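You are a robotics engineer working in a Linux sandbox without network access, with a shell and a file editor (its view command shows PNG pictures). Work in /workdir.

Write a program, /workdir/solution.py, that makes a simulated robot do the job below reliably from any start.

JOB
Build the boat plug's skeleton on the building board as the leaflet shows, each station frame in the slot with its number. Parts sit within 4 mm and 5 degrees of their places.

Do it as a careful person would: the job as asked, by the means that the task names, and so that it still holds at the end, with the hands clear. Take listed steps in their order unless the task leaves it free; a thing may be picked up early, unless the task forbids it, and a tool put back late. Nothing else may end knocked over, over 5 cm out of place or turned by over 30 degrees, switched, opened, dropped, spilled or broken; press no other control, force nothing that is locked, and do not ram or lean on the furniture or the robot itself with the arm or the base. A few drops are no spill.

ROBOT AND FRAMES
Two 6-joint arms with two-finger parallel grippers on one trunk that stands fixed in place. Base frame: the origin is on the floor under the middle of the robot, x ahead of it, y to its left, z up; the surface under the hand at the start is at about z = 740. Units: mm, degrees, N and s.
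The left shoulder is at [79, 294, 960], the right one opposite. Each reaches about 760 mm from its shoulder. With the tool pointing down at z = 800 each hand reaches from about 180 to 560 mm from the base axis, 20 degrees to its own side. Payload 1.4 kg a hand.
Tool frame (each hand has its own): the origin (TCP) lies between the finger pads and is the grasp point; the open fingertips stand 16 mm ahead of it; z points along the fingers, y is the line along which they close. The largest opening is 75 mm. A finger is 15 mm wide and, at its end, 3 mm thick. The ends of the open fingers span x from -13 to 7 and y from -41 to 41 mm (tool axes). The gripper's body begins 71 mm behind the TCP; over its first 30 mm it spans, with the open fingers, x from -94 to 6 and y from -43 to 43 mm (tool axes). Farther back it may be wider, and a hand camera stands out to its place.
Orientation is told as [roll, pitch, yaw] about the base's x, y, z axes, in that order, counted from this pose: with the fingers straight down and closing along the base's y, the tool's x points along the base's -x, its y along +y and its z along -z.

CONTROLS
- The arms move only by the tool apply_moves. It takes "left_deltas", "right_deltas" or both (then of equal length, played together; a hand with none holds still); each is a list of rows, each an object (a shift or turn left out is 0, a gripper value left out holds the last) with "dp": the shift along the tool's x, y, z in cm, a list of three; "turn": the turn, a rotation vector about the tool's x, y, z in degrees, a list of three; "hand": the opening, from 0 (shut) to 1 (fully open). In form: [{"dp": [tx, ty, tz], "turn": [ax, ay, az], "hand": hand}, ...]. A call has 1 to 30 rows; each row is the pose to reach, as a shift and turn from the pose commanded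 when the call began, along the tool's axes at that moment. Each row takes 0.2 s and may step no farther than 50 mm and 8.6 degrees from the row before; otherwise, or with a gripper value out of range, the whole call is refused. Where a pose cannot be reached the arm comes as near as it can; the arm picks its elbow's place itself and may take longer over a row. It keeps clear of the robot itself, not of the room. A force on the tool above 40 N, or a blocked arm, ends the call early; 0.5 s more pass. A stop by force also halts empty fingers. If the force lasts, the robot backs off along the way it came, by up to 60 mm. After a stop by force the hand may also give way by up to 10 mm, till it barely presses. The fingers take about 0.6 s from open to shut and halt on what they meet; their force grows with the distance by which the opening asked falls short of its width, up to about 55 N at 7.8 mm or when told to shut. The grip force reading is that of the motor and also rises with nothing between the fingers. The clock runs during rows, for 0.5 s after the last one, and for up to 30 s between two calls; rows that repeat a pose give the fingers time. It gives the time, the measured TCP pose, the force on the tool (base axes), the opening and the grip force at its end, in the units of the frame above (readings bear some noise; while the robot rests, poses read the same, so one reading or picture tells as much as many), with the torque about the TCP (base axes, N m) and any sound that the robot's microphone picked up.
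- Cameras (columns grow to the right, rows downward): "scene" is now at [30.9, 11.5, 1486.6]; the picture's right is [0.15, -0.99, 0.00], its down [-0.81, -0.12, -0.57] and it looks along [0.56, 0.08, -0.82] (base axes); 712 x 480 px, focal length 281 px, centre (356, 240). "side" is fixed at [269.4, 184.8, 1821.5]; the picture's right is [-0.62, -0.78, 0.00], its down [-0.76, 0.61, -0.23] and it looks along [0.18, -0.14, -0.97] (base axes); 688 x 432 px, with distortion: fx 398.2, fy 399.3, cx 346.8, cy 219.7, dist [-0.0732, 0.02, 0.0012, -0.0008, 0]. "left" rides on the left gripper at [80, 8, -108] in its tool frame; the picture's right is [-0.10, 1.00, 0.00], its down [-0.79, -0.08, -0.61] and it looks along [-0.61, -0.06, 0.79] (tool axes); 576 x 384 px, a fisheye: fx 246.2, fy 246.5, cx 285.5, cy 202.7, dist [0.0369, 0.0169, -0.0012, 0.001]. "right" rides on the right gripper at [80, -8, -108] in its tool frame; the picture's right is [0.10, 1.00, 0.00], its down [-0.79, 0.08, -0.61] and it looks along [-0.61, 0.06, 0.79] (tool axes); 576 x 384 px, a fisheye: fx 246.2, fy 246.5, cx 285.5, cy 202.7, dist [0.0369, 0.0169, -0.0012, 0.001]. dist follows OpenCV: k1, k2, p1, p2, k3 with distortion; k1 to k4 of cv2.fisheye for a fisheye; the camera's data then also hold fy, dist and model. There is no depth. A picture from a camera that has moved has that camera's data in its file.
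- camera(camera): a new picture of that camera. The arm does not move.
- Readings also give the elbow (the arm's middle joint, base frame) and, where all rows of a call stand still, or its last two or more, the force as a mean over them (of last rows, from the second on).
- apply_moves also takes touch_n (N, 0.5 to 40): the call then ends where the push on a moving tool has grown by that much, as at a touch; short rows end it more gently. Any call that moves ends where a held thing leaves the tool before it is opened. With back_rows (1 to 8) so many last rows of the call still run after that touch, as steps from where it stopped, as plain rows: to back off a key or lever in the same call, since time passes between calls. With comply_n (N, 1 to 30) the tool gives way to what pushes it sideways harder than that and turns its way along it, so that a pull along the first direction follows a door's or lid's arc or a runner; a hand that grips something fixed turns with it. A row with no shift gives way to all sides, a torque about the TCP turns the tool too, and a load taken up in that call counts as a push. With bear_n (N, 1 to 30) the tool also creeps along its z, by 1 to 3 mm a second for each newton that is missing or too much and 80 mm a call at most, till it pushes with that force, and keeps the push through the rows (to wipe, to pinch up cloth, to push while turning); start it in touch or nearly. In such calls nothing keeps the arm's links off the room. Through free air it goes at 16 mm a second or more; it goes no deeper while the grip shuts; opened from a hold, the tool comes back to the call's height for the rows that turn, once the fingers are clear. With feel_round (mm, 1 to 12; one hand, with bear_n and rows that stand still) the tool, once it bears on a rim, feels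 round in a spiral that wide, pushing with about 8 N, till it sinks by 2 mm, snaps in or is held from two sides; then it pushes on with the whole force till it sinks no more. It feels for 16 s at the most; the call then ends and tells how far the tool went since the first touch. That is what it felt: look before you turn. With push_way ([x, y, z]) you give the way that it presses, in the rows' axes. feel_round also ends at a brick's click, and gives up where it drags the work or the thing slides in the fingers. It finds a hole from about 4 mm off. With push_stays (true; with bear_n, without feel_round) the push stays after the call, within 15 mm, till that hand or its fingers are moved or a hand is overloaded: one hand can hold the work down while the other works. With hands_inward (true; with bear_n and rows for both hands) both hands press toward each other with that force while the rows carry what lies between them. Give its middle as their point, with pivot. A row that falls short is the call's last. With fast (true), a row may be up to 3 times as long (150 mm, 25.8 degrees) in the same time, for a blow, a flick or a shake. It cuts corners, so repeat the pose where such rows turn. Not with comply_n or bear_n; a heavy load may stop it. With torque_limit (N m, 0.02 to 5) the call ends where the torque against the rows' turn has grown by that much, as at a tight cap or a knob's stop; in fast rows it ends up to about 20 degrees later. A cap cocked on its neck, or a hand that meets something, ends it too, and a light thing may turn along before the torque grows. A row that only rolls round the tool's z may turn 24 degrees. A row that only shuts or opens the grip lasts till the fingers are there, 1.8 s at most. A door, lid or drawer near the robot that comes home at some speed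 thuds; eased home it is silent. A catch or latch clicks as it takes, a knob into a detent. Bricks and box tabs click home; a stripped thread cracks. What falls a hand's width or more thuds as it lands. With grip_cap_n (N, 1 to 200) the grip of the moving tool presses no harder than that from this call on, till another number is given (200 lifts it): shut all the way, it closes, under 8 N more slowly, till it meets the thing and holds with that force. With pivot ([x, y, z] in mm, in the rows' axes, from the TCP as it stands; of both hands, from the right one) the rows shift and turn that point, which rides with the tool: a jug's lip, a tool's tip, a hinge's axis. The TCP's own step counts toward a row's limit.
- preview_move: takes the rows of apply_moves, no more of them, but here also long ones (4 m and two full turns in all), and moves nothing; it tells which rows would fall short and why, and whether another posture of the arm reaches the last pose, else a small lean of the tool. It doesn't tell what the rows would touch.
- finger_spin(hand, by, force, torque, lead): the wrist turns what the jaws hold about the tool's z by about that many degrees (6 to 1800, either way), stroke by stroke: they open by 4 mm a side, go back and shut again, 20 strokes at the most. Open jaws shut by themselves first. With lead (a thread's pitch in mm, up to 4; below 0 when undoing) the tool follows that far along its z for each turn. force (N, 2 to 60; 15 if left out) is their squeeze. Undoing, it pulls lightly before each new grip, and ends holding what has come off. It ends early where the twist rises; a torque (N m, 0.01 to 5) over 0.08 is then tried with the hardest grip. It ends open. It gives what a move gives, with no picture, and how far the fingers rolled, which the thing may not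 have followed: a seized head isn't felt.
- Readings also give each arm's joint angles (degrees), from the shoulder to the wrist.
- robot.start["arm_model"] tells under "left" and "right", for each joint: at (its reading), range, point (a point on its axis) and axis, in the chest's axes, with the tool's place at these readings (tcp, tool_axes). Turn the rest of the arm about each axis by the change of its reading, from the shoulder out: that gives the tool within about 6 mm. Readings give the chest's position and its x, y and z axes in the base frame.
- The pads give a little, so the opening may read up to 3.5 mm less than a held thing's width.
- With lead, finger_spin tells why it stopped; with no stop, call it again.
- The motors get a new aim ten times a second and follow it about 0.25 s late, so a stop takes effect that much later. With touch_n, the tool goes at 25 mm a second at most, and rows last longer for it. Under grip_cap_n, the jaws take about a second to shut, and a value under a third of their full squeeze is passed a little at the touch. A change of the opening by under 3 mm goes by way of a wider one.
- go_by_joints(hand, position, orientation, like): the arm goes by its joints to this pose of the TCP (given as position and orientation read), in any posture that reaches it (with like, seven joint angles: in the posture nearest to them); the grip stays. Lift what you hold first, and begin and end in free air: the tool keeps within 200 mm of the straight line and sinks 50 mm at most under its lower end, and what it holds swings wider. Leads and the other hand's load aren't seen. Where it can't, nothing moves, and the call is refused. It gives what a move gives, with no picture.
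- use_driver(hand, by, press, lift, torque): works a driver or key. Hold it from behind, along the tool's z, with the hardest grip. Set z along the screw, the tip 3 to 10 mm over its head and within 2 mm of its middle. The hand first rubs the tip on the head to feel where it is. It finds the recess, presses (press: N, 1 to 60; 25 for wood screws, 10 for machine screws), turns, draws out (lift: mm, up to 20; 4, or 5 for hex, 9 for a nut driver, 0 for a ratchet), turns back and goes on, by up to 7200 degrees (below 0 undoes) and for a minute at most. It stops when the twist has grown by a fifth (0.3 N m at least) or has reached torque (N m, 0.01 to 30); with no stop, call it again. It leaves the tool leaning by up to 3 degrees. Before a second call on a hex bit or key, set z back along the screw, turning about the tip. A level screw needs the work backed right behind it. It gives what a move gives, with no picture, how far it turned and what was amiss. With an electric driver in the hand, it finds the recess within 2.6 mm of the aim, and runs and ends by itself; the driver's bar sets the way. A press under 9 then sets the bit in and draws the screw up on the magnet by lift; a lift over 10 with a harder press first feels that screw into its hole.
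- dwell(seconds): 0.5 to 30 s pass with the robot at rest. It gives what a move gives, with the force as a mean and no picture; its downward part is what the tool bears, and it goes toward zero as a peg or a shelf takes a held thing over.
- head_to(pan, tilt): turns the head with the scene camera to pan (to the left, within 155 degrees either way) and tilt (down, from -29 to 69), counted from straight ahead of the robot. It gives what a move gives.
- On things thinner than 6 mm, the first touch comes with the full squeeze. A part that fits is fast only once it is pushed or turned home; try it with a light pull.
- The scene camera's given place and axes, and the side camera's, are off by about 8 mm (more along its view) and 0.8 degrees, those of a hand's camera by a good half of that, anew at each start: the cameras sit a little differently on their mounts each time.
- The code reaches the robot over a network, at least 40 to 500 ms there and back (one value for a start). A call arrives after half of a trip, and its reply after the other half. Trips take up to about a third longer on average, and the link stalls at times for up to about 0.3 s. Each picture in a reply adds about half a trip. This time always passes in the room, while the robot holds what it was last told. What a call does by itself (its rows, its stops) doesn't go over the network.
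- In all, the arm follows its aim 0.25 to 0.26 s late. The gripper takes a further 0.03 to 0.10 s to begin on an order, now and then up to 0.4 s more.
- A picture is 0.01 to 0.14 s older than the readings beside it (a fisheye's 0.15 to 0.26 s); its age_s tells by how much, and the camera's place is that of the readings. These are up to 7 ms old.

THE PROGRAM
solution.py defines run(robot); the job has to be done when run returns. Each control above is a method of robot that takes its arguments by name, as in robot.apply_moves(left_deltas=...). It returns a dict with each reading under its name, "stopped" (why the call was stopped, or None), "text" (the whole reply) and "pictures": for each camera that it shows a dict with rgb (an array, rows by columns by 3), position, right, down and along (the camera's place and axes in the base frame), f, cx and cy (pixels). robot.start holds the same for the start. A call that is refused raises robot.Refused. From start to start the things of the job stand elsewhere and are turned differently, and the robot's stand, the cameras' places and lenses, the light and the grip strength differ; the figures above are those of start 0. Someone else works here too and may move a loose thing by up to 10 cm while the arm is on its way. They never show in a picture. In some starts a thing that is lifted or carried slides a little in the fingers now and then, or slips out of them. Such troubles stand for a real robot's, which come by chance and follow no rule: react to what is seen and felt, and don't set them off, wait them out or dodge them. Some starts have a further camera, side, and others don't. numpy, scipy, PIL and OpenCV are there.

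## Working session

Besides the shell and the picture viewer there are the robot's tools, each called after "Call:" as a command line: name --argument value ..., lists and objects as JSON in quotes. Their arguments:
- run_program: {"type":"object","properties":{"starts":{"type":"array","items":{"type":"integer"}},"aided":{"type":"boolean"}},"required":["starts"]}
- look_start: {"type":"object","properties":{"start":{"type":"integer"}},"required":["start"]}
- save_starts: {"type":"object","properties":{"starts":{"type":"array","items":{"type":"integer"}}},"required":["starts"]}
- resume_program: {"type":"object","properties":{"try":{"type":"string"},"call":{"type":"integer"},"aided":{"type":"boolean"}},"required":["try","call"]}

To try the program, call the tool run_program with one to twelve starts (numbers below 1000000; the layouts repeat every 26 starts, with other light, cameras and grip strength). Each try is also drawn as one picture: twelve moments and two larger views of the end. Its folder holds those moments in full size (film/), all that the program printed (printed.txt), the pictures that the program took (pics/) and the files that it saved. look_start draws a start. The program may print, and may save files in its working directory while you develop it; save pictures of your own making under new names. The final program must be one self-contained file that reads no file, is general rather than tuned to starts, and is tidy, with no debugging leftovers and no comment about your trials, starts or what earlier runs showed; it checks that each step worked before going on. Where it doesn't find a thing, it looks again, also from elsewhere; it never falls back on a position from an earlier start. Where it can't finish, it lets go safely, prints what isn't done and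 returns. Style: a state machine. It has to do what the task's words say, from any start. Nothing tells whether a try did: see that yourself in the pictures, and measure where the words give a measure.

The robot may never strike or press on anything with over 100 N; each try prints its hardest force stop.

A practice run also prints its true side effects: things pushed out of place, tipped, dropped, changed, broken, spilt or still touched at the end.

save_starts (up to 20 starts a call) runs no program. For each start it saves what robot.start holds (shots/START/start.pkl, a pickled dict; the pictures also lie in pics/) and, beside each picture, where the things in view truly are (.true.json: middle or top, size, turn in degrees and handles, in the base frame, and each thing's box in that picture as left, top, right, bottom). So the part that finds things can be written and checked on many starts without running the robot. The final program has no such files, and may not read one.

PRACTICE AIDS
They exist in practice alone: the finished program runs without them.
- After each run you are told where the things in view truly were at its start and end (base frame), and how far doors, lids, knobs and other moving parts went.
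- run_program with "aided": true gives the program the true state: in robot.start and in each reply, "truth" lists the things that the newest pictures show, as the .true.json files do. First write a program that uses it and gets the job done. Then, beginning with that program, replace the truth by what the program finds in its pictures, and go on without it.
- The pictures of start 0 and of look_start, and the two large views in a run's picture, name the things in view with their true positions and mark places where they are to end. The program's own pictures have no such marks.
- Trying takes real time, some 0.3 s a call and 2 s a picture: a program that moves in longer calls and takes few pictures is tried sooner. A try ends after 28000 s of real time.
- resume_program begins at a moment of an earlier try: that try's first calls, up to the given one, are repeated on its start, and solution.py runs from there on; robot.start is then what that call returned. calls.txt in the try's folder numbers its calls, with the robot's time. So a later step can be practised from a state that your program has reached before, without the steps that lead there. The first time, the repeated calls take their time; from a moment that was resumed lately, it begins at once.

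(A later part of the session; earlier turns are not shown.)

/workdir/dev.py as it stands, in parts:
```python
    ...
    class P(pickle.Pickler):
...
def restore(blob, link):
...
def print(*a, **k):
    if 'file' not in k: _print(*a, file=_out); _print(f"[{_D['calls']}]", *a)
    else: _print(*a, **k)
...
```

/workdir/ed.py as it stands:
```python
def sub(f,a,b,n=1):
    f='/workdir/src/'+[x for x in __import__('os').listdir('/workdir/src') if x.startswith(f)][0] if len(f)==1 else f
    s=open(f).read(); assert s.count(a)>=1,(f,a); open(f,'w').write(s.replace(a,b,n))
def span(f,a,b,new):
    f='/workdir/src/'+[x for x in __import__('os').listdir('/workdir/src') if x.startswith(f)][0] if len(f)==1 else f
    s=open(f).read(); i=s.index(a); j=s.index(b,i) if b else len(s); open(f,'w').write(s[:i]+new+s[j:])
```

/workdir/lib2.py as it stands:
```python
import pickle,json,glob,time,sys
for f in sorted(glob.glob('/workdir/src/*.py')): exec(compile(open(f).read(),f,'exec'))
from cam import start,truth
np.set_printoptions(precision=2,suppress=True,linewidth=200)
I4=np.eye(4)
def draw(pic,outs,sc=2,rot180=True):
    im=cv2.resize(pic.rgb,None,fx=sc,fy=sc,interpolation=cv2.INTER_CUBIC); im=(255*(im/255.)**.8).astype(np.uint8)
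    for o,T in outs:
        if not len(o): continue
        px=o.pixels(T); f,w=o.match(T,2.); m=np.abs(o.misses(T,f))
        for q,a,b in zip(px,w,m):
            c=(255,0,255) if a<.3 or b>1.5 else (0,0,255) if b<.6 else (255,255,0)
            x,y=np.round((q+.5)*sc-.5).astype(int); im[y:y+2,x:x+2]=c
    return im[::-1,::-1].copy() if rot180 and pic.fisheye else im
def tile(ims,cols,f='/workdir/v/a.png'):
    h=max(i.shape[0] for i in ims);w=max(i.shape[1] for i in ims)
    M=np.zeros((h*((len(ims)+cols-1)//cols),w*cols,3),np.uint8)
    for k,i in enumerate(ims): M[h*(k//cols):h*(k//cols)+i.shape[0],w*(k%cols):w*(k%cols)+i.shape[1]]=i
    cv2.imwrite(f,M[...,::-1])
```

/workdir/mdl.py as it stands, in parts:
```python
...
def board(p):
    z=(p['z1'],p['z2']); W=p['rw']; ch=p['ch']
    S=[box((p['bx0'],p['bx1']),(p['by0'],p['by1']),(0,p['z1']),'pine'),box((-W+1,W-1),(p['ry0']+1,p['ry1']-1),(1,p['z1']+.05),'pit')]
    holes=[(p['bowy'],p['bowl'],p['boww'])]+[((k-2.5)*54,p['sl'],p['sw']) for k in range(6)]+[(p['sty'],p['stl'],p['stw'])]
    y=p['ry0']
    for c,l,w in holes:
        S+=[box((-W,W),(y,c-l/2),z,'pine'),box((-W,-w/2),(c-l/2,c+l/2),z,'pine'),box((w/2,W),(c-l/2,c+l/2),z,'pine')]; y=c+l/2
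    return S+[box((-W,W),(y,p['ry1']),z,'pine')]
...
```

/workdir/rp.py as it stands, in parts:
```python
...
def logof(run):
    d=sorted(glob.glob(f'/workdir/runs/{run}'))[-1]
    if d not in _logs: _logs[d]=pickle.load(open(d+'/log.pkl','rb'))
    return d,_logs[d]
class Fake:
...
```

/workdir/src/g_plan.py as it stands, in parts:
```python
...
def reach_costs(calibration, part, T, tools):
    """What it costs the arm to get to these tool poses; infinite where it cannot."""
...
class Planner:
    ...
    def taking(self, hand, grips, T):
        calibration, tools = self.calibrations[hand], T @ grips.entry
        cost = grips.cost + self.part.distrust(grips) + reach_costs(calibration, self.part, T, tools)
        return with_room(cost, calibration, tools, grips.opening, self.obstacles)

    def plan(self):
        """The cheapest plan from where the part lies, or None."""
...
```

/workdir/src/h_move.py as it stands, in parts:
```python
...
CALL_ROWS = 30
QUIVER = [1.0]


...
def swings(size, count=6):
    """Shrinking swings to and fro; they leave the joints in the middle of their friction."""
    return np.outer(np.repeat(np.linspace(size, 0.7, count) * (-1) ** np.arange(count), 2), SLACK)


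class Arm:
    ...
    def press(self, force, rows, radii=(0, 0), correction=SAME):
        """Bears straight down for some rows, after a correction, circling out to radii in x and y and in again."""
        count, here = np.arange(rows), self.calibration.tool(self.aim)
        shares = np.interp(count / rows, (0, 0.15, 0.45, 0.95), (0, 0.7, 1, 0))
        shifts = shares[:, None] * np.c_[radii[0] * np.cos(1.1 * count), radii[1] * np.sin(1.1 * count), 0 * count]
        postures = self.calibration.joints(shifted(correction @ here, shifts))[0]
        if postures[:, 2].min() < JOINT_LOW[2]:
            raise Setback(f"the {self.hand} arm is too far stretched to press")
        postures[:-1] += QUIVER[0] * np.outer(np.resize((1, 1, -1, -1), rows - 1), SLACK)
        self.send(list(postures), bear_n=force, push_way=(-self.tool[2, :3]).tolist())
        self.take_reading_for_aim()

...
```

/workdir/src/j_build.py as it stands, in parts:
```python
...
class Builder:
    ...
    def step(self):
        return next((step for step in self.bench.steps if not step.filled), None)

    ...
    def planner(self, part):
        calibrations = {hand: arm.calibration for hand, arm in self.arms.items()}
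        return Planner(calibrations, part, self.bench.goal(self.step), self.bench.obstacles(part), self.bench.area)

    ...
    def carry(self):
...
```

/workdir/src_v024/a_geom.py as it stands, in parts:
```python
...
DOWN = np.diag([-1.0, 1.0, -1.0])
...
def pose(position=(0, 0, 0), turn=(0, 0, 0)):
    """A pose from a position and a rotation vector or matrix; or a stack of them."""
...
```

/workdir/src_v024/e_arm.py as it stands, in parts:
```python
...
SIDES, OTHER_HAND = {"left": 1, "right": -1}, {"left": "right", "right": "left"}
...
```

```bash
cd /workdir && python3 - <<'E'
exec(open('ed.py').read())
sub('h','QUIVER = [1.0]\n','')
sub('h','QUIVER[0] * np.outer','np.outer')
E
cat h4.py; echo ------; cat rp.py; echo ------; cat xd.py; echo -----; cat xd1.py; echo ------; cat dev.py; ls runs | tail -45 | tr '\n' ' '
```

```text
exec(open('rp.py').read())
run='019_start0'
V=[]
for c in (187,181,183,214):
    b,v=view(run,c)
    if isinstance(v,HandView): v.sight_board()
    V.append(v)
bench=b.bench; part=bench.parts[4]; part.pose=None
T=bench.pinpoint(part,V,bench.likely_poses(part,V))
pickle.dump(T,open('v/T.pkl','wb'))
def _desc(T):
    e = Rotation.from_matrix(T[:3, :3] @ DOWN).as_euler('xyz', degrees=True); return f'{T[:3, 3].round().astype(int)}{e.round().astype(int)}'
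part.pose,part.fallen=T,True
P=b.planner(part); print(T.round(2)); print(bench.board[:3,3],[r[:3,3] for r in bench.racks],bench.area)
g=part.spare_grips; g=g[g.width>20]
c=P.calibrations['right']; tools=T@g.entry
q,m=c.joints(tools); r=reach_costs(c,part,T,tools,False)
for n in range(len(m)):
    if lean_of(tools[n])<90 and g.opening[n]!=69: print(g.width[n].round(),_desc(tools[n]),lean_of(tools[n]).round(),q[n].round(),m[n].round(),r[n].round())
cv2.imwrite('v/a.png',np.hstack([cv2.resize(V[0].picture.rgb[::-1,::-1,::-1],None,fx=1.5,fy=1.5),cv2.resize(V[1].picture.rgb[::-1,::-1,::-1],None,fx=1.5,fy=1.5)]))
------
from lib2 import *
import io
_src=open('/workdir/dev.py').read()
exec(_src[_src.index('def _globals'):_src.index('_out = io')])
_logs={}
def logof(run):
    d=sorted(glob.glob(f'/workdir/runs/{run}'))[-1]
    if d not in _logs: _logs[d]=pickle.load(open(d+'/log.pkl','rb'))
    return d,_logs[d]
class Fake:
    def __init__(s,e,d): s.readings=e['read']; s.e,s.d=e,d
    def picture(s,cam): return Picture(dict(s.e['pic'],rgb=cv2.imread(f"{s.d}/p{s.e['call']:04d}.png")[...,::-1].copy()))
_mp=make_parts; make_parts=functools.lru_cache(None)(_mp)
def load(run,call):
    d,(log,_)=logof(run); e=[e for e in log if e['call']==call][0]
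    b=restore(e['snap'],Fake(e,d))
    if not hasattr(b,'watcher'): b.watcher=[a for a in b.arms.values() if a is not b.arm][0]
    return b
def view(run,call):
    b=load(run,call); cam=b.link.e['cam']
    return b,(HeadView(b.bench,b.link) if cam=='scene' else b.view() if cam==b.arm.hand else HandView(b.bench,b.watcher,b.arm))
def calls(run): return [(e['call'],e['cam']) for e in logof(run)[1][0]]
FITS=[]
_fi=Fit.__init__
def _f(self,*a,**k): _fi(self,*a,**k); FITS.append(self)
Fit.__init__=_f
def crop(pic,fit,sc=3,pad=25,outs=None):
    px=fit.outline.pixels(fit.pose); im=draw(pic,outs or [(fit.outline,fit.pose)],sc,False)
    lo=np.maximum(px.min(0)-pad,0)*sc; hi=(px.max(0)+pad)*sc
    im=im[int(lo[1]):int(hi[1]),int(lo[0]):int(hi[0])]
    return im[::-1,::-1] if pic.fisheye else im
def sd(f): return np.sqrt(np.diag(f.cov))
------

MOST_SETBACKS = 8
_carry = Builder.carry
def _dropping_carry(self):
    if 'drops' not in _D:
        rng = _D['rng'] = np.random.default_rng(int(abs(sum(self.bench.board[:2, 3])) * 1000) + SEED)
        _D['drops'] = [] if RESUME else list(rng.choice(DROPPABLE, DROP_COUNT, replace=False))
        print('DROPS', _D['drops'])
    plan, arm = self.plan, self.arm
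    if plan.part.name in _D['drops']:
        _D['drops'].remove(plan.part.name)
        posture = arm.calibration.joints(shifted(plan.target, UP * (plan.part.depth + 12)) @ arm.hold)[0]
        P = arm.route(posture, self.bench.obstacles(), None, self.bench.board[0, 3] - LANES)
        k = max(1, int(_D['rng'].uniform(0.2, 0.85) * len(P)))
        if k > 8: arm.play(P[:k - 8])
        P = P[max(k - 8, 0):k + 2]; k = min(k, 8)
        steps = [between(forward(arm.side, arm.aim), T) for T in forward(arm.side, np.array(P))]
        rows = [{"dp": (s[:3] / 10).tolist(), "turn": s[3:].tolist()} for s in steps]
        rows[k - 1]['hand'] = min(1., (arm.width + 6) / 75)
        self.link.call('apply_moves', **{arm.hand + '_deltas': rows}); arm.aim = P[-1]
        arm.set_opening(0)
        raise Setback(f'DROPPED {plan.part.name} left the tool')
    return _carry(self)
Builder.carry = _dropping_carry
-----
SEED, DROP_COUNT = 0, 3
DROPPABLE = ['bow block', 'stern block', 'frame 1', 'frame 2', 'frame 3', 'frame 4', 'frame 5', 'frame 6', 'stringer', 'keel batten', 'rudder', 'fin']
------


# ============================ DEV ONLY ============================
import pickle, io, base64, time, zlib
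np.set_printoptions(precision=2, suppress=True, linewidth=220)
_D = dict(calls=0, pics=0, t0=time.time(), log=[], builder=None, stop=None, fits=[])
def _globals(b):
    g = {k: v for k, v in globals().items() if isinstance(v, Shape) or (isinstance(v, type) and v.__module__ == Builder.__module__)}
    g.update({f'F{k}': f for k, f in enumerate(FRAMES)})
    return g
def snapshot(b):
    names = {id(v): k for k, v in _globals(b).items()}
    names[id(b.link)] = 'link'
    names.update({id(p.grips): f'grips{k}' for k, p in enumerate(b.bench.parts)})
    names.update({id(p.spare_grips): f'spare{k}' for k, p in enumerate(b.bench.parts)})
    class P(pickle.Pickler):
        def persistent_id(s, o): return names.get(id(o))
    f = io.BytesIO(); P(f).dump(b); return f.getvalue()
def restore(blob, link):
    g = _globals(None); g['link'] = link
    fresh = make_parts()
    g.update({f'grips{k}': p.grips for k, p in enumerate(fresh)})
    g.update({f'spare{k}': p.spare_grips for k, p in enumerate(fresh)})
    class U(pickle.Unpickler):
        def persistent_load(s, k): return g[k]
    b = U(io.BytesIO(blob)).load()
    for p, q in zip(b.bench.parts, fresh):
        p.colour = q.colour
        for k, v in vars(q).items():
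            if not hasattr(p, k): setattr(p, k, copy.copy(v) if isinstance(v, list) else v)
    for k, v in dict(leads=[], reviewed=True).items():
        if not hasattr(b, k): setattr(b, k, v)
    for st in b.bench.steps:
        if isinstance(st.base, Part): st.base = b.bench.steps[10]
    for a in b.arms.values():
        if not hasattr(a, 'grip'): a.grip = b.plan.grip if b.plan else None
    if link is not None: link.arms = list(b.arms.values())
    return b
_out = io.StringIO()
def say(*a): print("   ", *a, file=_out)
_print = print
def print(*a, **k):
    if 'file' not in k: _print(*a, file=_out); _print(f"[{_D['calls']}]", *a)
    else: _print(*a, **k)
_call = Link.call
def call(self, control, **k):
    try: r = _call(self, control, **k)
    except Setback as e:
        _D['calls'] += 'refused' not in str(e); say('STOPPED', e); raise
    _D['calls'] += 1
    if control == 'camera':
        _D['pics'] += 1
        d = r['pictures'][k['camera']]
        _D['log'].append(dict(call=_D['calls'], cam=k['camera'], pic={a: b for a, b in d.items() if a != 'rgb'}, read={a: b for a, b in self.readings.items() if a not in ('pictures', 'text', 'arm_model')}, truth=r.get('truth'), snap=snapshot(_D['builder']) if _D['builder'] else None))
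        cv2.imwrite(f"p{_D['calls']:04d}.png", np.asarray(d['rgb'])[..., ::-1])
    return r
Link.call = call
_settle = Arm.settle
def settle(self, postures, *a, **k):
    r = _settle(self, postures, *a, **k)
    say('settle', self.hand, 'dq', self.posture - postures[-1], 'd', self.tool[:3, 3] - self.calibration.tool(postures[-1])[:3, 3], 'F', self.link.readings[self.hand + '_ft_force'])
    return r
Arm.settle = settle
def _wrap(cls, name, after):
    f = getattr(cls, name)
    def w(self, *a, **k):
        n = len(_D['fits']); r = f(self, *a, **k); after(self, a, r, _D['fits'][n:]); return r
    w.__name__ = name
    setattr(cls, name, w)
_fit = Fit.__init__
def fit_init(self, *a, **k):
    _fit(self, *a, **k); _D['fits'].append((self.score, self.count, self.step, np.sqrt(np.diag(self.cov))))
Fit.__init__ = fit_init
def _fs(F, n=2): return ' | '.join(f'{s:.2f}/{c} {st} sd{sd}' for s, c, st, sd in F[:n])
_wrap(HandView, 'sight_board', lambda s, a, r, F: say(f"p{_D['calls']} board", _fs(F)))
_wrap(HandView, 'sight_fingers', lambda s, a, r, F: say(f"p{_D['calls']} fingers", _fs(F)))
_wrap(HandView, 'sight_load', lambda s, a, r, F: say(f"p{_D['calls']} load", _fs(F)))
_wrap(HandView, 'confirm', lambda s, a, r, F: say(f"p{_D['calls']} confirm", a[0].name, _fs(F)))
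_wrap(HandView, 'read_rack', lambda s, a, r, F: say(f"p{_D['calls']} rack", r, np.array([f[0] for f in F[1 + len(F) // 2:]]).reshape(3, -1).tolist().__repr__()[:0], np.array([f[0] for f in F[1 + len(F) // 2:]]).reshape(3, -1).round(2).tolist()))
_wrap(View, 'find', lambda s, a, r, F: say(f"p{_D['calls']} find missing", [p.name for p in r], [round(f[0], 2) for f in F][:30]))
_wrap(HandView, 'sight_seated', lambda s, a, r, F: say(f"p{_D['calls']} seated", a[0].name, _fs(F)))
_wrap(Builder, 'look_at_seat', lambda s, a, r, F: say('>>>> at', between(r[1], r[0]), 'F', s.link.readings[s.arm.hand + '_ft_force']))
def _true_board(bench):
    x, y = bench.board[:2, 3]
    return np.array([440 + 50 * round((x - 440) / 50), 50 * round(y / 50), 740.])
def _true_of(bench, link, part, T, tr):
    W = bench.board; c = carry(inv(W) @ T, part.shape.middle)
    f5 = _D.setdefault('W', _true_board(bench))
    t = min(tr, key=lambda t: np.linalg.norm(t['centre'] - f5 - c))
    return f"TRUTH {t['name'][:8]} est-true {(c - (t['centre'] - f5)).round(1)} tilt {t['tilt']} {tilt_of(T):.1f} yaw {(yaw_of(inv(W) @ T) - t['yaw'] - 90 + 90) % 180 - 90:.1f}"
def _truth(s, a, r, F):
    tr = _D['log'][-1]['truth']
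    if tr and s.arm.load: say(_true_of(s.bench, s.arm.link, s.arm.load, s.camera @ s.arm.held, tr), 'w', s.arm.width)
_wrap(HandView, 'sight_load', _truth)
def _truth2(s, a, r, F):
    tr = _D['log'][-1]['truth']
    say(f"p{_D['calls']} side", _fs(F), _true_of(s.bench, s.arm.link, s.neighbour.load, r, tr) if tr and r is not None else '')
_wrap(HandView, 'sight_neighbours_load', _truth2)
_wrap(Arm, 'outlook', lambda s, a, r, F: say('outlook', _desc(s.calibration.tool(r)) if r is not None else None))
_wrap(Builder, 'inspect', lambda s, a, r, F: say('>>>> FINAL', s.plan.part.name, between(s.bench.board @ s.bench.place([t for t in s.bench.steps if t.filled is s.plan.part][0]), s.plan.part.pose)))
def _desc(T):
    e = Rotation.from_matrix(T[:3, :3] @ DOWN).as_euler('xyz', degrees=True); return f'{T[:3, 3].round().astype(int)}{e.round().astype(int)}'
def _plan(s, a, r, F):
    p = s.plan
    if r == s.approach: say('plan', p.part.name, p.hand, round(p.cost, 1), 'final' if p.final else 'PASS ' + _desc(p.target @ p.next_grip.hold) if p.next_grip else 'RELAY', _desc(p.part.pose @ p.grip.entry), _desc(p.target @ p.grip.hold))
_wrap(Builder, 'choose', _plan)
def _replan(s, a, p, F):
    if p: say('replan', p.hand, round(p.cost, 1), 'final' if p.final else 'PASS' if p.next_grip else 'RELAY', _desc(p.target @ p.grip.hold))
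_wrap(Builder, 'replan', _replan)
def _pin(s, a, r, F):
    tr = _D['log'][-1]['truth']
    say('PINPOINT', a[0].name, len(a[2]), len(F), 'best', np.sort(np.array([f[0] for f in F]).reshape(-1, 3, len(a[1]))[:, 2].mean(1))[::-1][:4], None if r is None else (carry(r, a[0].shape.middle), r[2, :3], _true_of(s, None, a[0], r, tr) if tr else ''))
_wrap(Bench, 'pinpoint', _pin)
_wrap(Bench, 'likely_poses', lambda s, a, r, F: say('likely', a[0].name, len(r), [(carry(T, a[0].shape.middle), T[2, :3]) for T in r[:1]]))
class Halt(BaseException): pass
def _state(name):
    f = getattr(Builder, name)
    def w(self):
        print(f"[{_D['calls']}] t={self.link.readings['t']:.0f} {name} {self.plan.part.name if self.plan else ''} cpu={time.process_time() - _D['cpu']:.0f} real={time.time() - _D['t0']:.0f}", file=_out)
        _D['snaps'][_D['calls'], name] = snapshot(self); _D['fits'].clear()
        if _D['stop'] and _D['stop'](self, name): raise Halt
        return f(self)
    w.__name__ = name
    setattr(Builder, name, w)
def run(robot):
    _D.update(calls=0, pics=0, t0=time.time(), cpu=time.process_time(), log=[], snaps={})
    try:
        if RESUME:
            _D['calls'] = RESUME[0]
            b = restore(zlib.decompress(base64.b64decode(RESUME[2])), Link(robot))
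        else: b = Builder(robot)
        _D['builder'] = b
        b.run(getattr(b, RESUME[1]) if RESUME else b.begin)
    except Halt: pass
    finally:
        pickle.dump((_D['log'], _D['snaps']), open('log.pkl', 'wb'))
        open('dev.txt', 'w').write(_out.getvalue())
        print('calls', _D['calls'], 'pics', _D['pics'], 'real', round(time.time() - _D['t0']))
019_start13 019_start14 019_start15 019_start16 019_start17 019_start3 019_start5 019_start7 019_start9 020_start17 020_start18 020_start19 020_start3 021_start17 022_start17 023_start17 024_start11 024_start12 024_start2 024_start20 024_start21 024_start22 024_start23 024_start24 024_start25 024_start4 024_start6 024_start8 025_start1 025_start2 025_start5 026_start1 026_start10 026_start14 026_start15 026_start16 026_start19 026_start20 026_start21 026_start22 026_start3 026_start7 026_start9 027_start1 027_start20 
```

```bash
cd /workdir && cat src/a_geom.py src/c_parts.py src/e_arm.py
```

```text
import contextlib
import copy
import dataclasses
import functools
import itertools
import math

import cv2
import numpy as np
from scipy.optimize import linear_sum_assignment
from scipy.spatial import cKDTree
from scipy.spatial.transform import Rotation

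# ---------------------------------------------------------------------------
# Poses (4 x 4 matrices, mm and degrees)
# ---------------------------------------------------------------------------

DOWN = np.diag([-1.0, 1.0, -1.0])
UP = np.array([0.0, 0.0, 1.0])
SAME = np.eye(4)


def unit(v):
    return v / (np.linalg.norm(v, axis=-1, keepdims=True) + 1e-12)


def rot(vector):
    return cv2.Rodrigues(np.radians(np.asarray(vector, float)))[0]


def rotvec(matrix):
    return np.degrees(Rotation.from_matrix(matrix[:3, :3]).as_rotvec())


def pose(position=(0, 0, 0), turn=(0, 0, 0)):
    """A pose from a position and a rotation vector or matrix; or a stack of them."""
    T = np.zeros(np.shape(position)[:-1] + (4, 4))
    T[..., :3, :3] = rot(turn) if np.ndim(turn) == 1 else turn
    T[..., :3, 3] = position
    T[..., 3, 3] = 1
    return T


def inv(T):
    return np.linalg.inv(T)


def carry(T, points):
    """Points moved by a pose, or by each of a stack of poses."""
    moved = np.asarray(points, float) @ np.swapaxes(T[..., :3, :3], -1, -2)
    return moved + (T[:3, 3] if T.ndim == 2 else T[..., None, :3, 3])


def nudged(T, step):
    """T shifted and turned along its own axes."""
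    return T @ pose(step[:3], step[3:])


def between(A, B):
    """The step, along A's axes, that nudges A to B."""
    D = inv(A) @ B
    return np.r_[D[:3, 3], rotvec(D)]


def shifted(T, shift):
    return pose(shift) @ T


def backed(T, distance):
    """A tool pose, or a stack of them, drawn back along the fingers."""
    return T @ pose(-UP * np.asarray(distance, float)[..., None])


def yaw_of(T):
    return math.degrees(math.atan2(T[1, 0] - T[0, 1], T[0, 0] + T[1, 1]))


def tilt_of(T):
    return math.degrees(math.acos(np.clip(T[2, 2], -1, 1)))


# ---------------------------------------------------------------------------
# The kit. Each part's own axes are those of the board when it is in its place: y runs from
# the bow to the stern, z is up, and the origin lies in the middle of the part's foot.
# ---------------------------------------------------------------------------

TABLE = 740.0
SLOT_FLOOR, BOARD_TOP = 17.6, 34.3
RACK_FLOOR, RACK_TOP, RACK_PITCH = 9.0, 23.3, 50.0
SHOULDER, SIDE_NOTCH, KEEL_NOTCH, KEEL_GAP = 19.0, 40.9, 52.9, 13.5
STATIONS = 135.0 - 54.0 * np.arange(6)
FRAME_SIZES = ((66.7, 66.7), (74.8, 73.4), (77.4, 80.7), (74.7, 80.7), (66.2, 76.7), (52.4, 70.4))
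BOW_POCKET, STERN_POCKET = -185.0, 183.0
FIN_PINS, RUDDER_PINS, PIN_HEIGHT = (-25.0, 15.0), (134.6, 152.5), 12.0
STRINGER_BEND = 9.55e-4
BATTEN_TOP = np.array([(-166.5, 14), (-48.5, 28), (41, 28), (121.5, 14), (166.5, 14)])


def hull_section(half_width, height, angles):
    """Points (x, z) of the superellipse that all sections of the hull follow."""
    power = 2 / 2.54
    return np.c_[half_width * np.sign(np.cos(angles)) * np.abs(np.cos(angles)) ** power,
                 SHOULDER + (height - SHOULDER) * np.abs(np.sin(angles)) ** power]


def side_notch(k):
    """The x of the inner and the outer wall of a frame's notch for a stringer."""
    from_widest = abs(STATIONS[k] - 27)
    middle, gap = 56.65 - 9.6e-4 * from_widest ** 2, 13.8 + 0.026 * from_widest
    return middle - gap / 2, middle + gap / 2


def frame_shape(k):
    (half_width, height), walls = FRAME_SIZES[k], side_notch(k)
    keel, inner, outer = (math.acos((x / half_width) ** 1.27) for x in (KEEL_GAP / 2, *walls))
    half = [(30, 0), (30, SHOULDER), *hull_section(half_width, height, np.linspace(0, outer, 5)),
            (walls[1], SIDE_NOTCH), (walls[0], SIDE_NOTCH),
            *hull_section(half_width, height, np.linspace(inner, keel, 5)), (KEEL_GAP / 2, KEEL_NOTCH)]
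    return Shape([plate(half + [(-x, z) for x, z in half[::-1]], 1, 12, "brown")])


def block_shape(sections, tenon):
    rings = [[(x, y, z) for x, z in hull_section(half_width, height, np.linspace(0, math.pi, 15))]
             for y, half_width, height in sections]
    return Shape([(rings, "green"), box((-tenon[0], tenon[0]), (-tenon[1], tenon[1]), (0, SHOULDER), "green")])


def stringer_shape():
    return Shape([([[(x - STRINGER_BEND * y * y, y, z) for x, z in ((-6.15, 0), (6.15, 0), (6.15, 14), (-6.15, 14))]
                    for y in np.linspace(-165.4, 165.4, 13)], "pine")])


def batten_shape():
    profile = [(166.5, 0), (-166.5, 0), *BATTEN_TOP]
    corners = np.arange(6) * math.pi / 3
    pins = [([[(2.6 * math.cos(a), y + 2.6 * math.sin(a), z) for a in corners] for z in (foot, foot + PIN_HEIGHT)],
             "steel") for places, foot in ((FIN_PINS, 28), (RUDDER_PINS, 14)) for y in places]
    return Shape([plate(profile, 0, 12, "mahogany")] + pins)


def blade_shape(half_length, top_front, height, colour):
    outline = [(half_length, 0), (-half_length, 0), (-half_length, 13.7), (top_front, height), (half_length, height)]
    return Shape([plate(outline, 0, 12, colour)])


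def board_shape():
    wall, levels = 41.9, (SLOT_FLOOR, BOARD_TOP)
    solids = [box((-74.8, 74.4), (-234.7, 234.7), (0, SLOT_FLOOR), "pine"),
              box((-40, 40), (-217, 213), (1, SLOT_FLOOR + 0.05), "pit")]
    holes = [(BOW_POCKET, 17.4, 14.35), *((y, 6.32, 30.25) for y in STATIONS[::-1]), (STERN_POCKET, 15.45, 25.3)]
    reached = -219
    for y, half_length, half_width in holes:
        along = (y - half_length, y + half_length)
        solids += [box((-wall, wall), (reached, along[0]), levels, "pine"),
                   box((-wall, -half_width), along, levels, "pine"), box((half_width, wall), along, levels, "pine")]
        reached = along[1]
    return Shape(solids + [box((-wall, wall), (reached, 215), levels, "pine")])


BOARD = board_shape()
RACK = Shape([box((-54.9, 54.9), (-74.8, 74.8), (0, 8.4), "pit"), box((-41.7, 41.7), (-70.5, 70.5), (8.4, RACK_TOP), "pit")])
FULL_RACK = Shape([box((-55, 55), (-75, 75), (0, 12), "pit"),
                   plate([(70, 25), (70, 55), (40, 82), (-40, 82), (-70, 55), (-70, 25)], 1, 112, "brown")])
RACK_SLOTS = [pose((0, y, RACK_FLOOR)) for y in (-RACK_PITCH, 0, RACK_PITCH)]
LEAFLET = Shape([plate([(0, 0), (134, 265), (137, 264), (3, 0)], 1, 420, "paper")])
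FRAMES = [frame_shape(k) for k in range(6)]
STERN = block_shape(((-15.1, 57.1, 67), (15.1, 49.9, 62)), (25, 15))
BOW = block_shape(((17, 36.9, 67.2), (0.3, 30.1, 64.4), (-16.5, 21.1, 58.6), (-33.2, 9.9, 49.6)), (13.8, 17))
STRINGER, BATTEN = stringer_shape(), batten_shape()
FIN, RUDDER = blade_shape(35.9, -11.9, 55, "red"), blade_shape(18.9, -2.7, 42, "blue")


# ---------------------------------------------------------------------------
# The arms: kinematics, and what lies between their readings and the truth
# ---------------------------------------------------------------------------

SIDES, OTHER_HAND = {"left": 1, "right": -1}, {"left": "right", "right": "left"}
UPPER_ARM, FOREARM, WRIST_LINK = 264.0, math.hypot(245, 60), 74.0
FOREARM_BEND = math.atan2(60, 245)
WRIST_TO_TCP = np.array([44.0, 0.0, 166.3])
JOINT_LOW = np.array([-148, -88, 33, -88, 2, -118.0])
JOINT_HIGH = np.array([173, 118, 165, 88, 178, 118.0])
# Sections of a finger: z, the x of its back, and how far its inner and outer faces stand from the pad.
FINGER = np.array([(-49.3, -63, 2.9, 23.7), (-18.8, -36.6, 1.5, 11), (-10, -28, 0.6, 7.5), (16, -6, 0, 2.9)])
HAND_BALLS = np.array([(-44, 0, -85, 80), (-44, 0, -160, 55), (72, 0, -112, 40), (-10, 0, -20, 50.0)])


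def about(axis, degrees):
    """Rotation matrices about one of the three axes, for any array of angles."""
    angle = np.radians(degrees)
    i, j = (axis + 1) % 3, (axis + 2) % 3
    R = np.zeros(np.shape(angle) + (3, 3))
    R[..., axis, axis] = 1
    R[..., i, i] = R[..., j, j] = np.cos(angle)
    R[..., j, i] = np.sin(angle)
    R[..., i, j] = -R[..., j, i]
    return R


def arm_links(side, q):
    """The shoulder, elbow, wrist and hand points, and the tool's pose, at joint angles q (..., 6)."""
    A = about(2, -side * q[..., 0])
    points = [A @ (20, 0, 0) + (60, 300 * side, 960)]
    for k, zero, link in ((1, 0, (0, 0, UPPER_ARM)), (2, 90, (245, 0, 60)), (3, 90, (0, 0, -WRIST_LINK))):
        A = A @ about(1, q[..., k] - zero)
        points.append(points[-1] + A @ link)
    A = A @ about(0, side * (q[..., 4] - 90)) @ about(2, side * q[..., 5]) @ DOWN
    return np.stack(points, -2), pose(points[-1] + A @ WRIST_TO_TCP, A)


def forward(side, q):
    return arm_links(side, q)[1]


def arms_gap(side, q, other):
    """The least distance between one arm at postures q and the other arm, both taken as balls."""
    centres = []
    for s, posture in ((side, q), (-side, other)):
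        points, tool = arm_links(s, posture)
        links = [points[..., :3, :] * share + points[..., 1:, :] * (1 - share) for share in (0, 0.33, 0.67)]
        centres.append(np.concatenate(links + [carry(tool, HAND_BALLS[:, :3])], -2))
    radii = np.r_[np.full(9, 50), HAND_BALLS[:, 3]]
    apart = np.linalg.norm(centres[0][..., None, :] - centres[1][..., None, :, :], axis=-1)
    return (apart - radii - radii[:, None]).min((-2, -1))


def joint_margin(q):
    return np.minimum(q - JOINT_LOW, JOINT_HIGH - q).min(-1)


def joints_for(side, T):
    """Joint angles for tool poses; the elbow comes out overstretched where one is too far."""
    x, y, z = np.moveaxis(T[..., :3, 3] - T[..., :3, :3] @ WRIST_TO_TCP - (60, 300 * side, 960), -1, 0)
    swing = np.arctan2(y, x)
    M = about(2, -np.degrees(swing)) @ T[..., :3, :3] @ DOWN
    pitch = np.arctan2(M[..., 0, 2], M[..., 2, 2])
    out, z = np.hypot(x, y) + WRIST_LINK * np.sin(pitch) - 20, z + WRIST_LINK * np.cos(pitch)
    fold = (out ** 2 + z ** 2 - UPPER_ARM ** 2 - FOREARM ** 2) / (2 * UPPER_ARM * FOREARM)
    elbow = np.arccos(np.clip(fold, -1, 1))
    lean = np.arctan2(out, z) - np.arctan2(FOREARM * np.sin(elbow), UPPER_ARM + FOREARM * np.cos(elbow))
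    elbow = elbow + FOREARM_BEND
    return np.degrees(np.stack([-side * swing, lean, elbow, pitch - lean - elbow + math.pi,
                                math.pi / 2 - side * np.arcsin(np.clip(M[..., 1, 2], -1, 1)),
                                side * np.arctan2(M[..., 1, 0], M[..., 1, 1])], -1))


def tool_pose(position, angles):
    return pose(position, Rotation.from_euler("xyz", angles, degrees=True).as_matrix() @ DOWN)


def park_pose(side):
    """Where an arm waits, out of the head camera's view of the table: position and orientation."""
    return [200, 500 * side, 990], [0, 0, 50 * side]


def park_posture(side):
    return joints_for(side, tool_pose(*park_pose(side)))


def read_pose(reply, hand):
    return tool_pose(reply[hand + "_position"], reply[hand + "_orientation"])


class Calibration:
    """A Kalman filter for one arm's errors, in the frame that the board sets.

    Its state: joint offsets (6), offsets that belong to the present posture (6), sag under the
    arm's weight (4), the shift of the arm's foot (3) and of the camera on its mount (6).
    """

    LOCAL = np.array([0.08, 0.1, 0.15, 0.2, 0.2, 0.2])
    BORNE = np.array([[1.5, 1, 1], [0, 1, 1], [0, 0, 1], [0, 0, 1]])

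    def __init__(self, side, mount):
        self.side, self.nominal = side, mount
        self.state = np.zeros(25)
        self.state[12:16] = -0.04, -0.35, -0.15, -0.8
        self.cov = spread_of(1.3, 1.2, 1.5, 2, 2, 3, *self.LOCAL, 0.1, 0.2, 0.3, 0.4,
                             12, 12, 4, 4.5, 3.5, 5, 0.4, 0.4, 0.4)
        self.posture = None

    def errors(self, q, state):
        """How far the true joint angles lie from the read ones."""
        points, tool = arm_links(self.side, q)
        masses = np.stack([points[..., 1, :], points[..., 2, :], tool[..., :3, :] @ (-44, 0, -120, 1)], -2)
        levers = self.BORNE @ masses - self.BORNE.sum(1)[:, None] * points
        across = about(2, -self.side * q[..., 0])[..., 1]
        axes = np.stack([across] * 3 + [self.side * unit(np.cross(tool[..., :3, 2], across))], -2)
        torques = (levers[..., 1] * axes[..., 0] - levers[..., 0] * axes[..., 1]) / 100
        return state[:6] + state[6:12] + (state[12:16] * torques) @ np.eye(4, 6, 1)

    def tool(self, q, state=None):
        """The tool's true pose at the read joint angles q."""
        x = self.state if state is None else state
        return shifted(forward(self.side, q + self.errors(q, x)), x[16:19])

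    def joints(self, T):
        """The joint readings at which the tool truly has pose T, and how far they are from their limits."""
        true = joints_for(self.side, shifted(T, -self.state[16:19]))
        q = true - self.errors(true - self.state[:6], self.state)
        return q, np.minimum(joint_margin(q), true[..., 2] - JOINT_LOW[2])

    def mount(self, state=None):
        x = self.state if state is None else state
        return pose(x[19:22], x[22:25]) @ self.nominal

    def camera(self, q, state=None):
        return self.tool(q, state) @ self.mount(state)

    def arrive(self, q):
        """Forgets what belonged to the last posture, as far as the arm has left it."""
        if self.posture is not None:
            keep = np.ones(25)
            keep[6:12] = math.exp(-0.1 - np.linalg.norm(q - self.posture) / 40)
            self.state *= keep
            self.cov *= np.outer(keep, keep)
            self.cov[6:12, 6:12] += np.diag(self.LOCAL ** 2 * (1 - keep[6:12] ** 2))
        self.posture = q

    def expect(self, sight):
        """Where `sight(state)` should lie in the camera, how that hangs on the state, and its spread."""
        guess = sight(self.state)
        J = np.array([between(guess, sight(self.state + 0.01 * e)) for e in np.eye(25)]).T / 0.01
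        return guess, J, J @ self.cov @ J.T + 1e-4 * np.eye(6)

    def learn(self, sight, fit):
        """Takes in a fit, whose starting spread also held that of the seen thing's own pose."""
        J, spread = self.expect(sight)[1], np.linalg.inv(fit.stiffness)
        gain = self.cov @ J.T @ fit.stiffness
        own = J @ gain @ fit.step
        self.state += gain @ fit.step
        for _ in range(2):
            self.state += gain @ (own - between(fit.guess, sight(self.state)))
        self.cov -= gain @ (spread - fit.cov) @ gain.T


@functools.lru_cache(64)
def gripper_shapes(width):
    """The fingers, and the body above them, at an opening in mm."""
    fingers = [([[(6, s * (width / 2 + inner), z), (6, s * (width / 2 + outer), z),
                  (back, s * (width / 2 + 0.4 * inner + 0.6 * outer), z), (back, s * (width / 2 + inner), z)]
                 for z, back, inner, outer in FINGER], "black") for s in (1, -1)]
    roots = [([[(8, s * (width / 2 + 1), z), (8, s * (width / 2 + 29), z),
                (back, s * (width / 2 + 29), z), (back, s * (width / 2 + 1), z)]
               for z, back in ((-48, -64), (-62, -96), (-72, -96))], "black") for s in (1, -1)]
    span = max(48, width / 2 + 29)
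    body = [box((-96, 9), (-span, span), (-100, -58), "black"), box((-80, -8), (-36, 36), (-200, -100), "black")]
    return Shape(fingers), Shape(roots + body)


@functools.lru_cache(64)
def gripper_cloud(width):
    """Points on the gripper and its camera, for clearance checks."""
    fingers, body = gripper_shapes(width)
    camera = Shape([box((64, 98), (-24, 24), (-126, -92), "black"), box((0, 70), (-14, 14), (-135, -115), "black")])
    return np.concatenate([fingers.cloud(5), body.cloud(16), camera.cloud(10)])
```

```bash
cd /workdir && cat > h14.py <<'E'
exec(open('rp.py').read())
import time
def _desc(T):
    e = Rotation.from_matrix(T[:3, :3] @ DOWN).as_euler('xyz', degrees=True); return f'{T[:3, 3].round().astype(int)}{e.round().astype(int)}'
for run,call in (('024_start4',207),('024_start11',545),('024_start22',685)):
    d,(log,snaps)=logof(run)
    k=[k for k in snaps if k[1]=='choose' and k[0]==call][-1]
    e=[e for e in log if e['call']<=call][-1]
    b=restore(snaps[k],Fake(e,d))
    part=[p for p in b.step.choice if not p.seated and p.pose is not None and p.fallen][0]
    t=time.time(); P=b.planner(part); p=P.plan()
    print(run,part.name,carry(part.pose,part.shape.middle).round(),part.pose[2,:3].round(2),'board',b.bench.board[:3,3].round(),p and (p.cost,p.hand),round(time.time()-t,1))
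    for name,g in (('grips',part.grips),('spare',part.spare_grips)):
        for h in SIDES:
            c=P.calibrations[h]; tools=part.pose@g.entry
            r=reach_costs(c,part,part.pose,tools); ok=np.isfinite(r)
            tk=P.taking(h,g,part.pose)
            print('  ',name,h,len(r),'reach',ok.sum(),'room',np.isfinite(tk).sum())
    e2=[e for e in log if e['call']<=call and e['cam']!='scene'][-4:]
    cv2.imwrite(f'v/{run}.png',np.hstack([cv2.imread(f"{d}/p{e['call']:04d}.png")[::-1,::-1] for e in e2[:3]]))
cv2.imwrite('v/a.png',np.vstack([cv2.imread(f'v/{r}.png') for r in ('024_start4','024_start11','024_start22')]))
E
python3 h14.py
```

```text
024_start4 bow block [ 502. -246.  785.] [-0.    0.25  0.97] board [501.  16. 740.] None 0.3
   grips left 216 reach 0 room 0
   grips right 216 reach 21 room 0
   spare left 319 reach 22 room 0
   spare right 319 reach 4 room 0
024_start11 stringer [400.   3. 756.] [-0.52  0.01  0.86] board [496. -46. 740.] None 0.2
   grips left 3932 reach 547 room 0
   grips right 3932 reach 544 room 0
   spare left 1488 reach 262 room 0
   spare right 1488 reach 224 room 0
024_start22 rudder [566. 174. 843.] [-0.05 -0.16  0.99] board [559.  -9. 740.] None 0.1
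   grips left 288 reach 0 room 0
   grips right 288 reach 8 room 0
   spare left 576 reach 36 room 0
   spare right 576 reach 52 room 0
```

View /workdir/v/a.png

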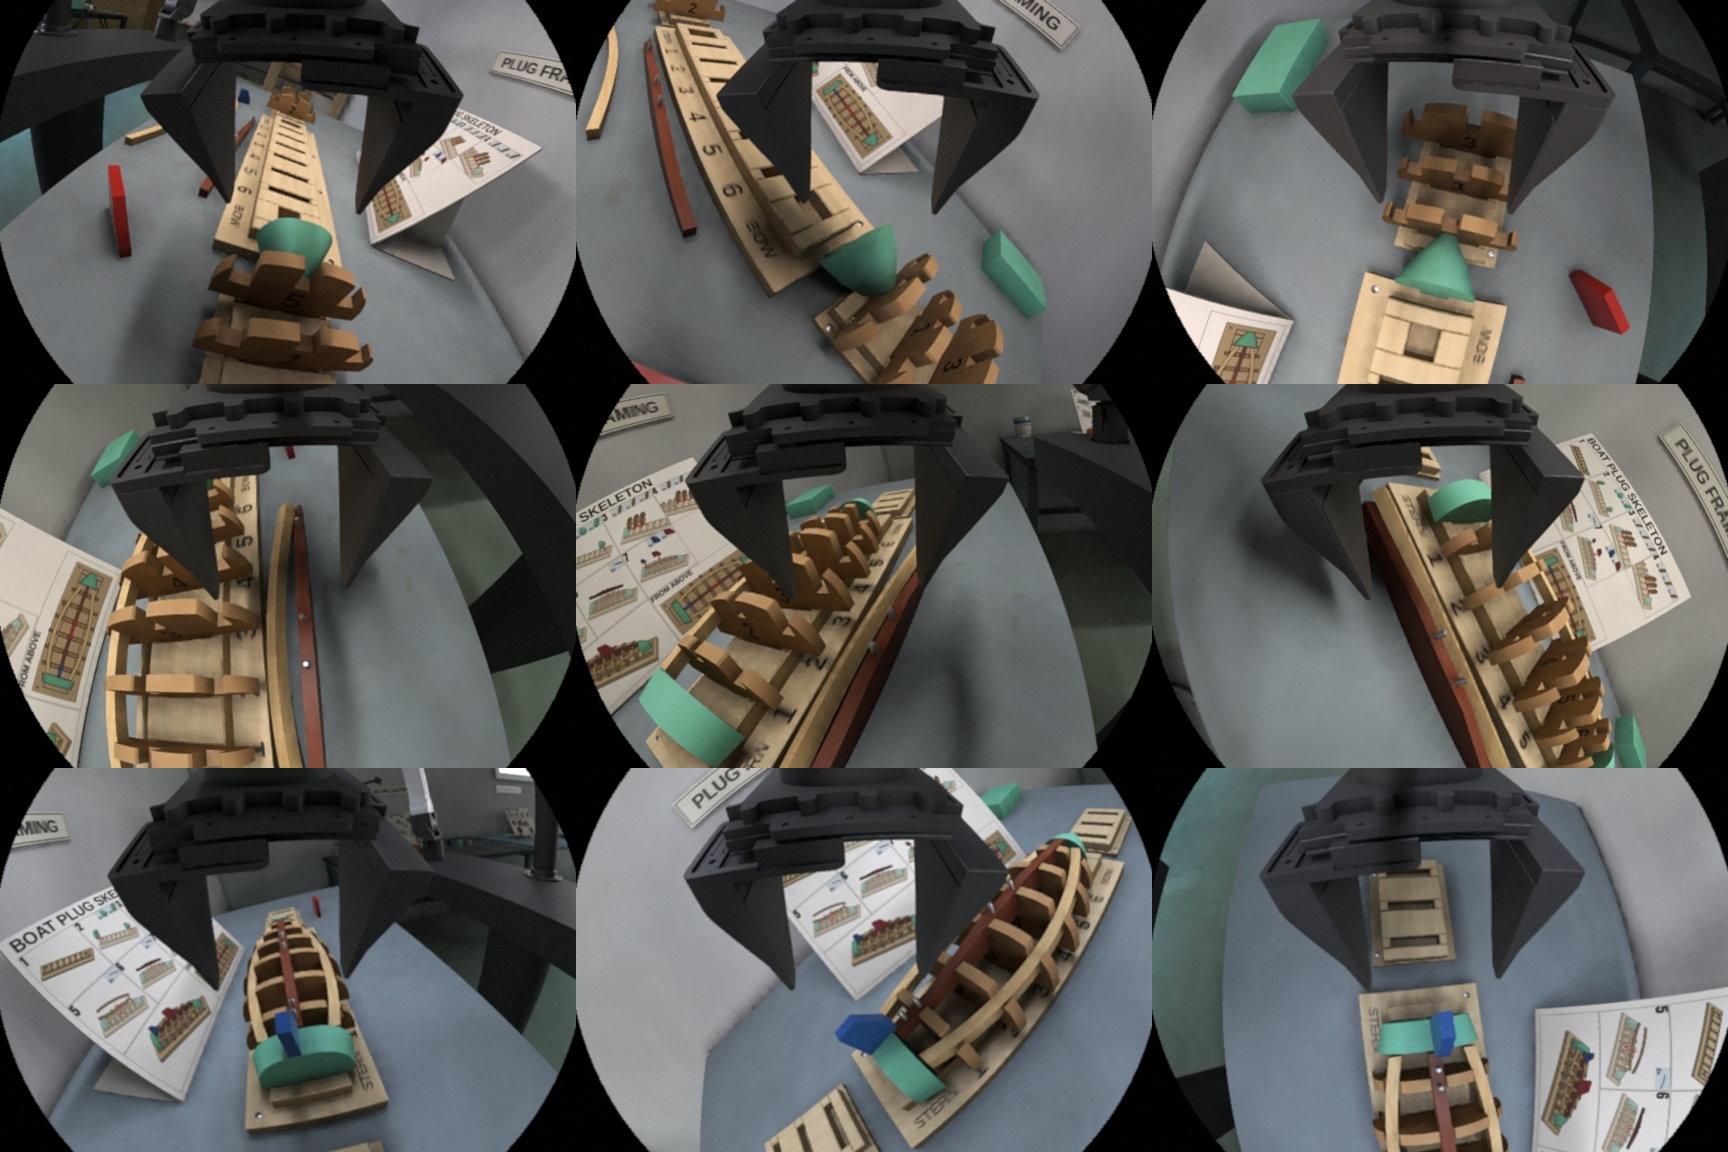

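```bash
cd /workdir && cat h9.py | head -30; python3 h9.py 2>&1 | tail -30 | cut -c1-220
```

```text
exec(open('rp.py').read())
import re
for d in sorted(glob.glob('runs/01[789]*')+glob.glob('runs/02[04-9]*')+glob.glob('runs/03*')):
    try: txt=open(d+'/dev.txt').read()
    except: continue
    if 'left the tool' not in txt and 'slipped' not in txt: continue
    log,snaps=pickle.load(open(d+'/log.pkl','rb')); L=txt.splitlines()
    for n,l in enumerate(L):
        if l.startswith('Setback') and ('left the tool' in l or 'slipped' in l):
            prev=[x for x in L[:n] if x.startswith('[')][-1]; c=int(re.match(r'\[(\d+)',prev)[1]); name=' '.join(prev.split()[3:-2])
            key={'frame 1':'first','frame 2':'second','frame 3':'third','frame 4':'fourth','frame 5':'fifth','frame 6':'sixth'}.get(name,name.split()[-1] if 'block' not in name else name)
            a=[t for e in log if e['call']<=c and e['truth'] for t in e['truth'] if key in t['name']][-1:]
            z=[t for e in log if e['call']>c and e['truth'] for t in e['truth'] if key in t['name']][:1]
            print(d[5:],prev.split()[2],name,l[9:30],[(t['centre'],t['tilt']) for t in a+z])
019_start0 carry frame 3 the right arm stopped [([541.0, -394.0, 847.0], 1), ([608.0, -226.0, 770.0], 68)]
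019_start13 grasp keel batten the right arm stopped [([371.0, -67.0, 760.0], 0), ([371.0, -68.0, 760.0], 0)]
019_start3 grasp bow block the right arm stopped [([218.0, -337.0, 773.0], 0), ([212.0, -340.0, 773.0], 0)]
020_start3 carry stern block stopped in row 15 (le [([279.0, 439.0, 817.0], 1), ([272.0, 367.0, 773.0], 0)]
020_start3 carry fin stopped in row 12 (ri [([281.0, -445.0, 810.0], 0), ([309.0, -396.0, 767.0], 0)]
024_start11 carry frame 1 DROPPED frame 1 left  [([489.0, -394.0, 825.0], 1), ([480.0, -299.0, 773.0], 0)]
024_start11 carry frame 2 DROPPED frame 2 left  [([491.0, 244.0, 835.0], 1), ([552.0, 214.0, 777.0], 0)]
024_start11 carry stringer DROPPED stringer left [([270.0, -37.0, 790.0], 0), ([319.0, -50.0, 747.0], 0)]
024_start12 carry frame 1 DROPPED frame 1 left  [([540.0, -394.0, 825.0], 0), ([706.0, -309.0, 746.0], 90)]
024_start2 carry frame 1 DROPPED frame 1 left  [([491.0, -345.0, 827.0], 0), ([623.0, -293.0, 746.0], 90)]
024_start20 carry stern block DROPPED stern block l [([319.0, 367.0, 826.0], 0), ([319.0, 369.0, 773.0], 0)]
024_start20 carry keel batten stopped in row 1 (rig [([490.0, 49.0, 834.0], 1), ([332.0, 117.0, 746.0], 90)]
024_start20 carry rudder DROPPED rudder left t [([580.0, 538.0, 795.0], 1), ([692.0, 216.0, 748.0], 94)]
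024_start21 carry stern block stopped in row 9 (lef [([396.0, 256.0, 824.0], 0), ([376.0, 268.0, 773.0], 0)]
024_start21 carry frame 5 DROPPED frame 5 left  [([542.0, -295.0, 840.0], 0), ([685.0, -448.0, 779.0], 0)]
024_start21 carry keel batten DROPPED keel batten l [([433.0, -6.0, 800.0], 0), ([438.0, -4.0, 760.0], 0)]
024_start21 carry fin DROPPED fin left the  [([417.0, -380.0, 820.0], 0), ([423.0, -384.0, 767.0], 0)]
024_start22 carry bow block DROPPED bow block lef [([350.0, -254.0, 824.0], 0), ([366.0, -252.0, 773.0], 0)]
024_start22 carry keel batten DROPPED keel batten l [([422.0, -63.0, 809.0], 0), ([563.0, -9.0, 844.0], 94)]
024_start22 carry rudder DROPPED rudder left t [([350.0, 343.0, 806.0], 0), ([545.0, 183.0, 844.0], 10)]
024_start23 carry frame 2 DROPPED frame 2 left  [([539.0, 246.0, 835.0], 0), ([655.0, -22.0, 746.0], 90)]
024_start24 carry frame 2 DROPPED frame 2 left  [([491.0, 295.0, 836.0], 0), ([561.0, 290.0, 777.0], 0)]
024_start24 carry frame 3 DROPPED frame 3 left  [([494.0, -395.0, 848.0], 0), ([555.0, -259.0, 792.0], 89)]
024_start25 carry frame 3 DROPPED frame 3 left  [([540.0, -444.0, 845.0], 1), ([632.0, -310.0, 757.0], 104)]
024_start4 carry bow block DROPPED bow block lef [([345.0, -509.0, 821.0], 0), ([490.0, -262.0, 785.0], 15)]
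024_start6 carry frame 4 DROPPED frame 4 left  [([491.0, 445.0, 846.0], 0), ([556.0, 328.0, 764.0], 92)]
024_start8 carry bow block stopped in row 8 (rig [([321.0, -243.0, 824.0], 0), ([379.0, -275.0, 761.0], 97)]
024_start8 carry frame 2 DROPPED frame 2 left  [([490.0, 295.0, 835.0], 0), ([582.0, 79.0, 767.0], 91)]
027_start1 carry frame 3 stopped in row 3 (rig [([539.0, -394.0, 816.0], 1), ([336.0, -216.0, 746.0], 90)]
```

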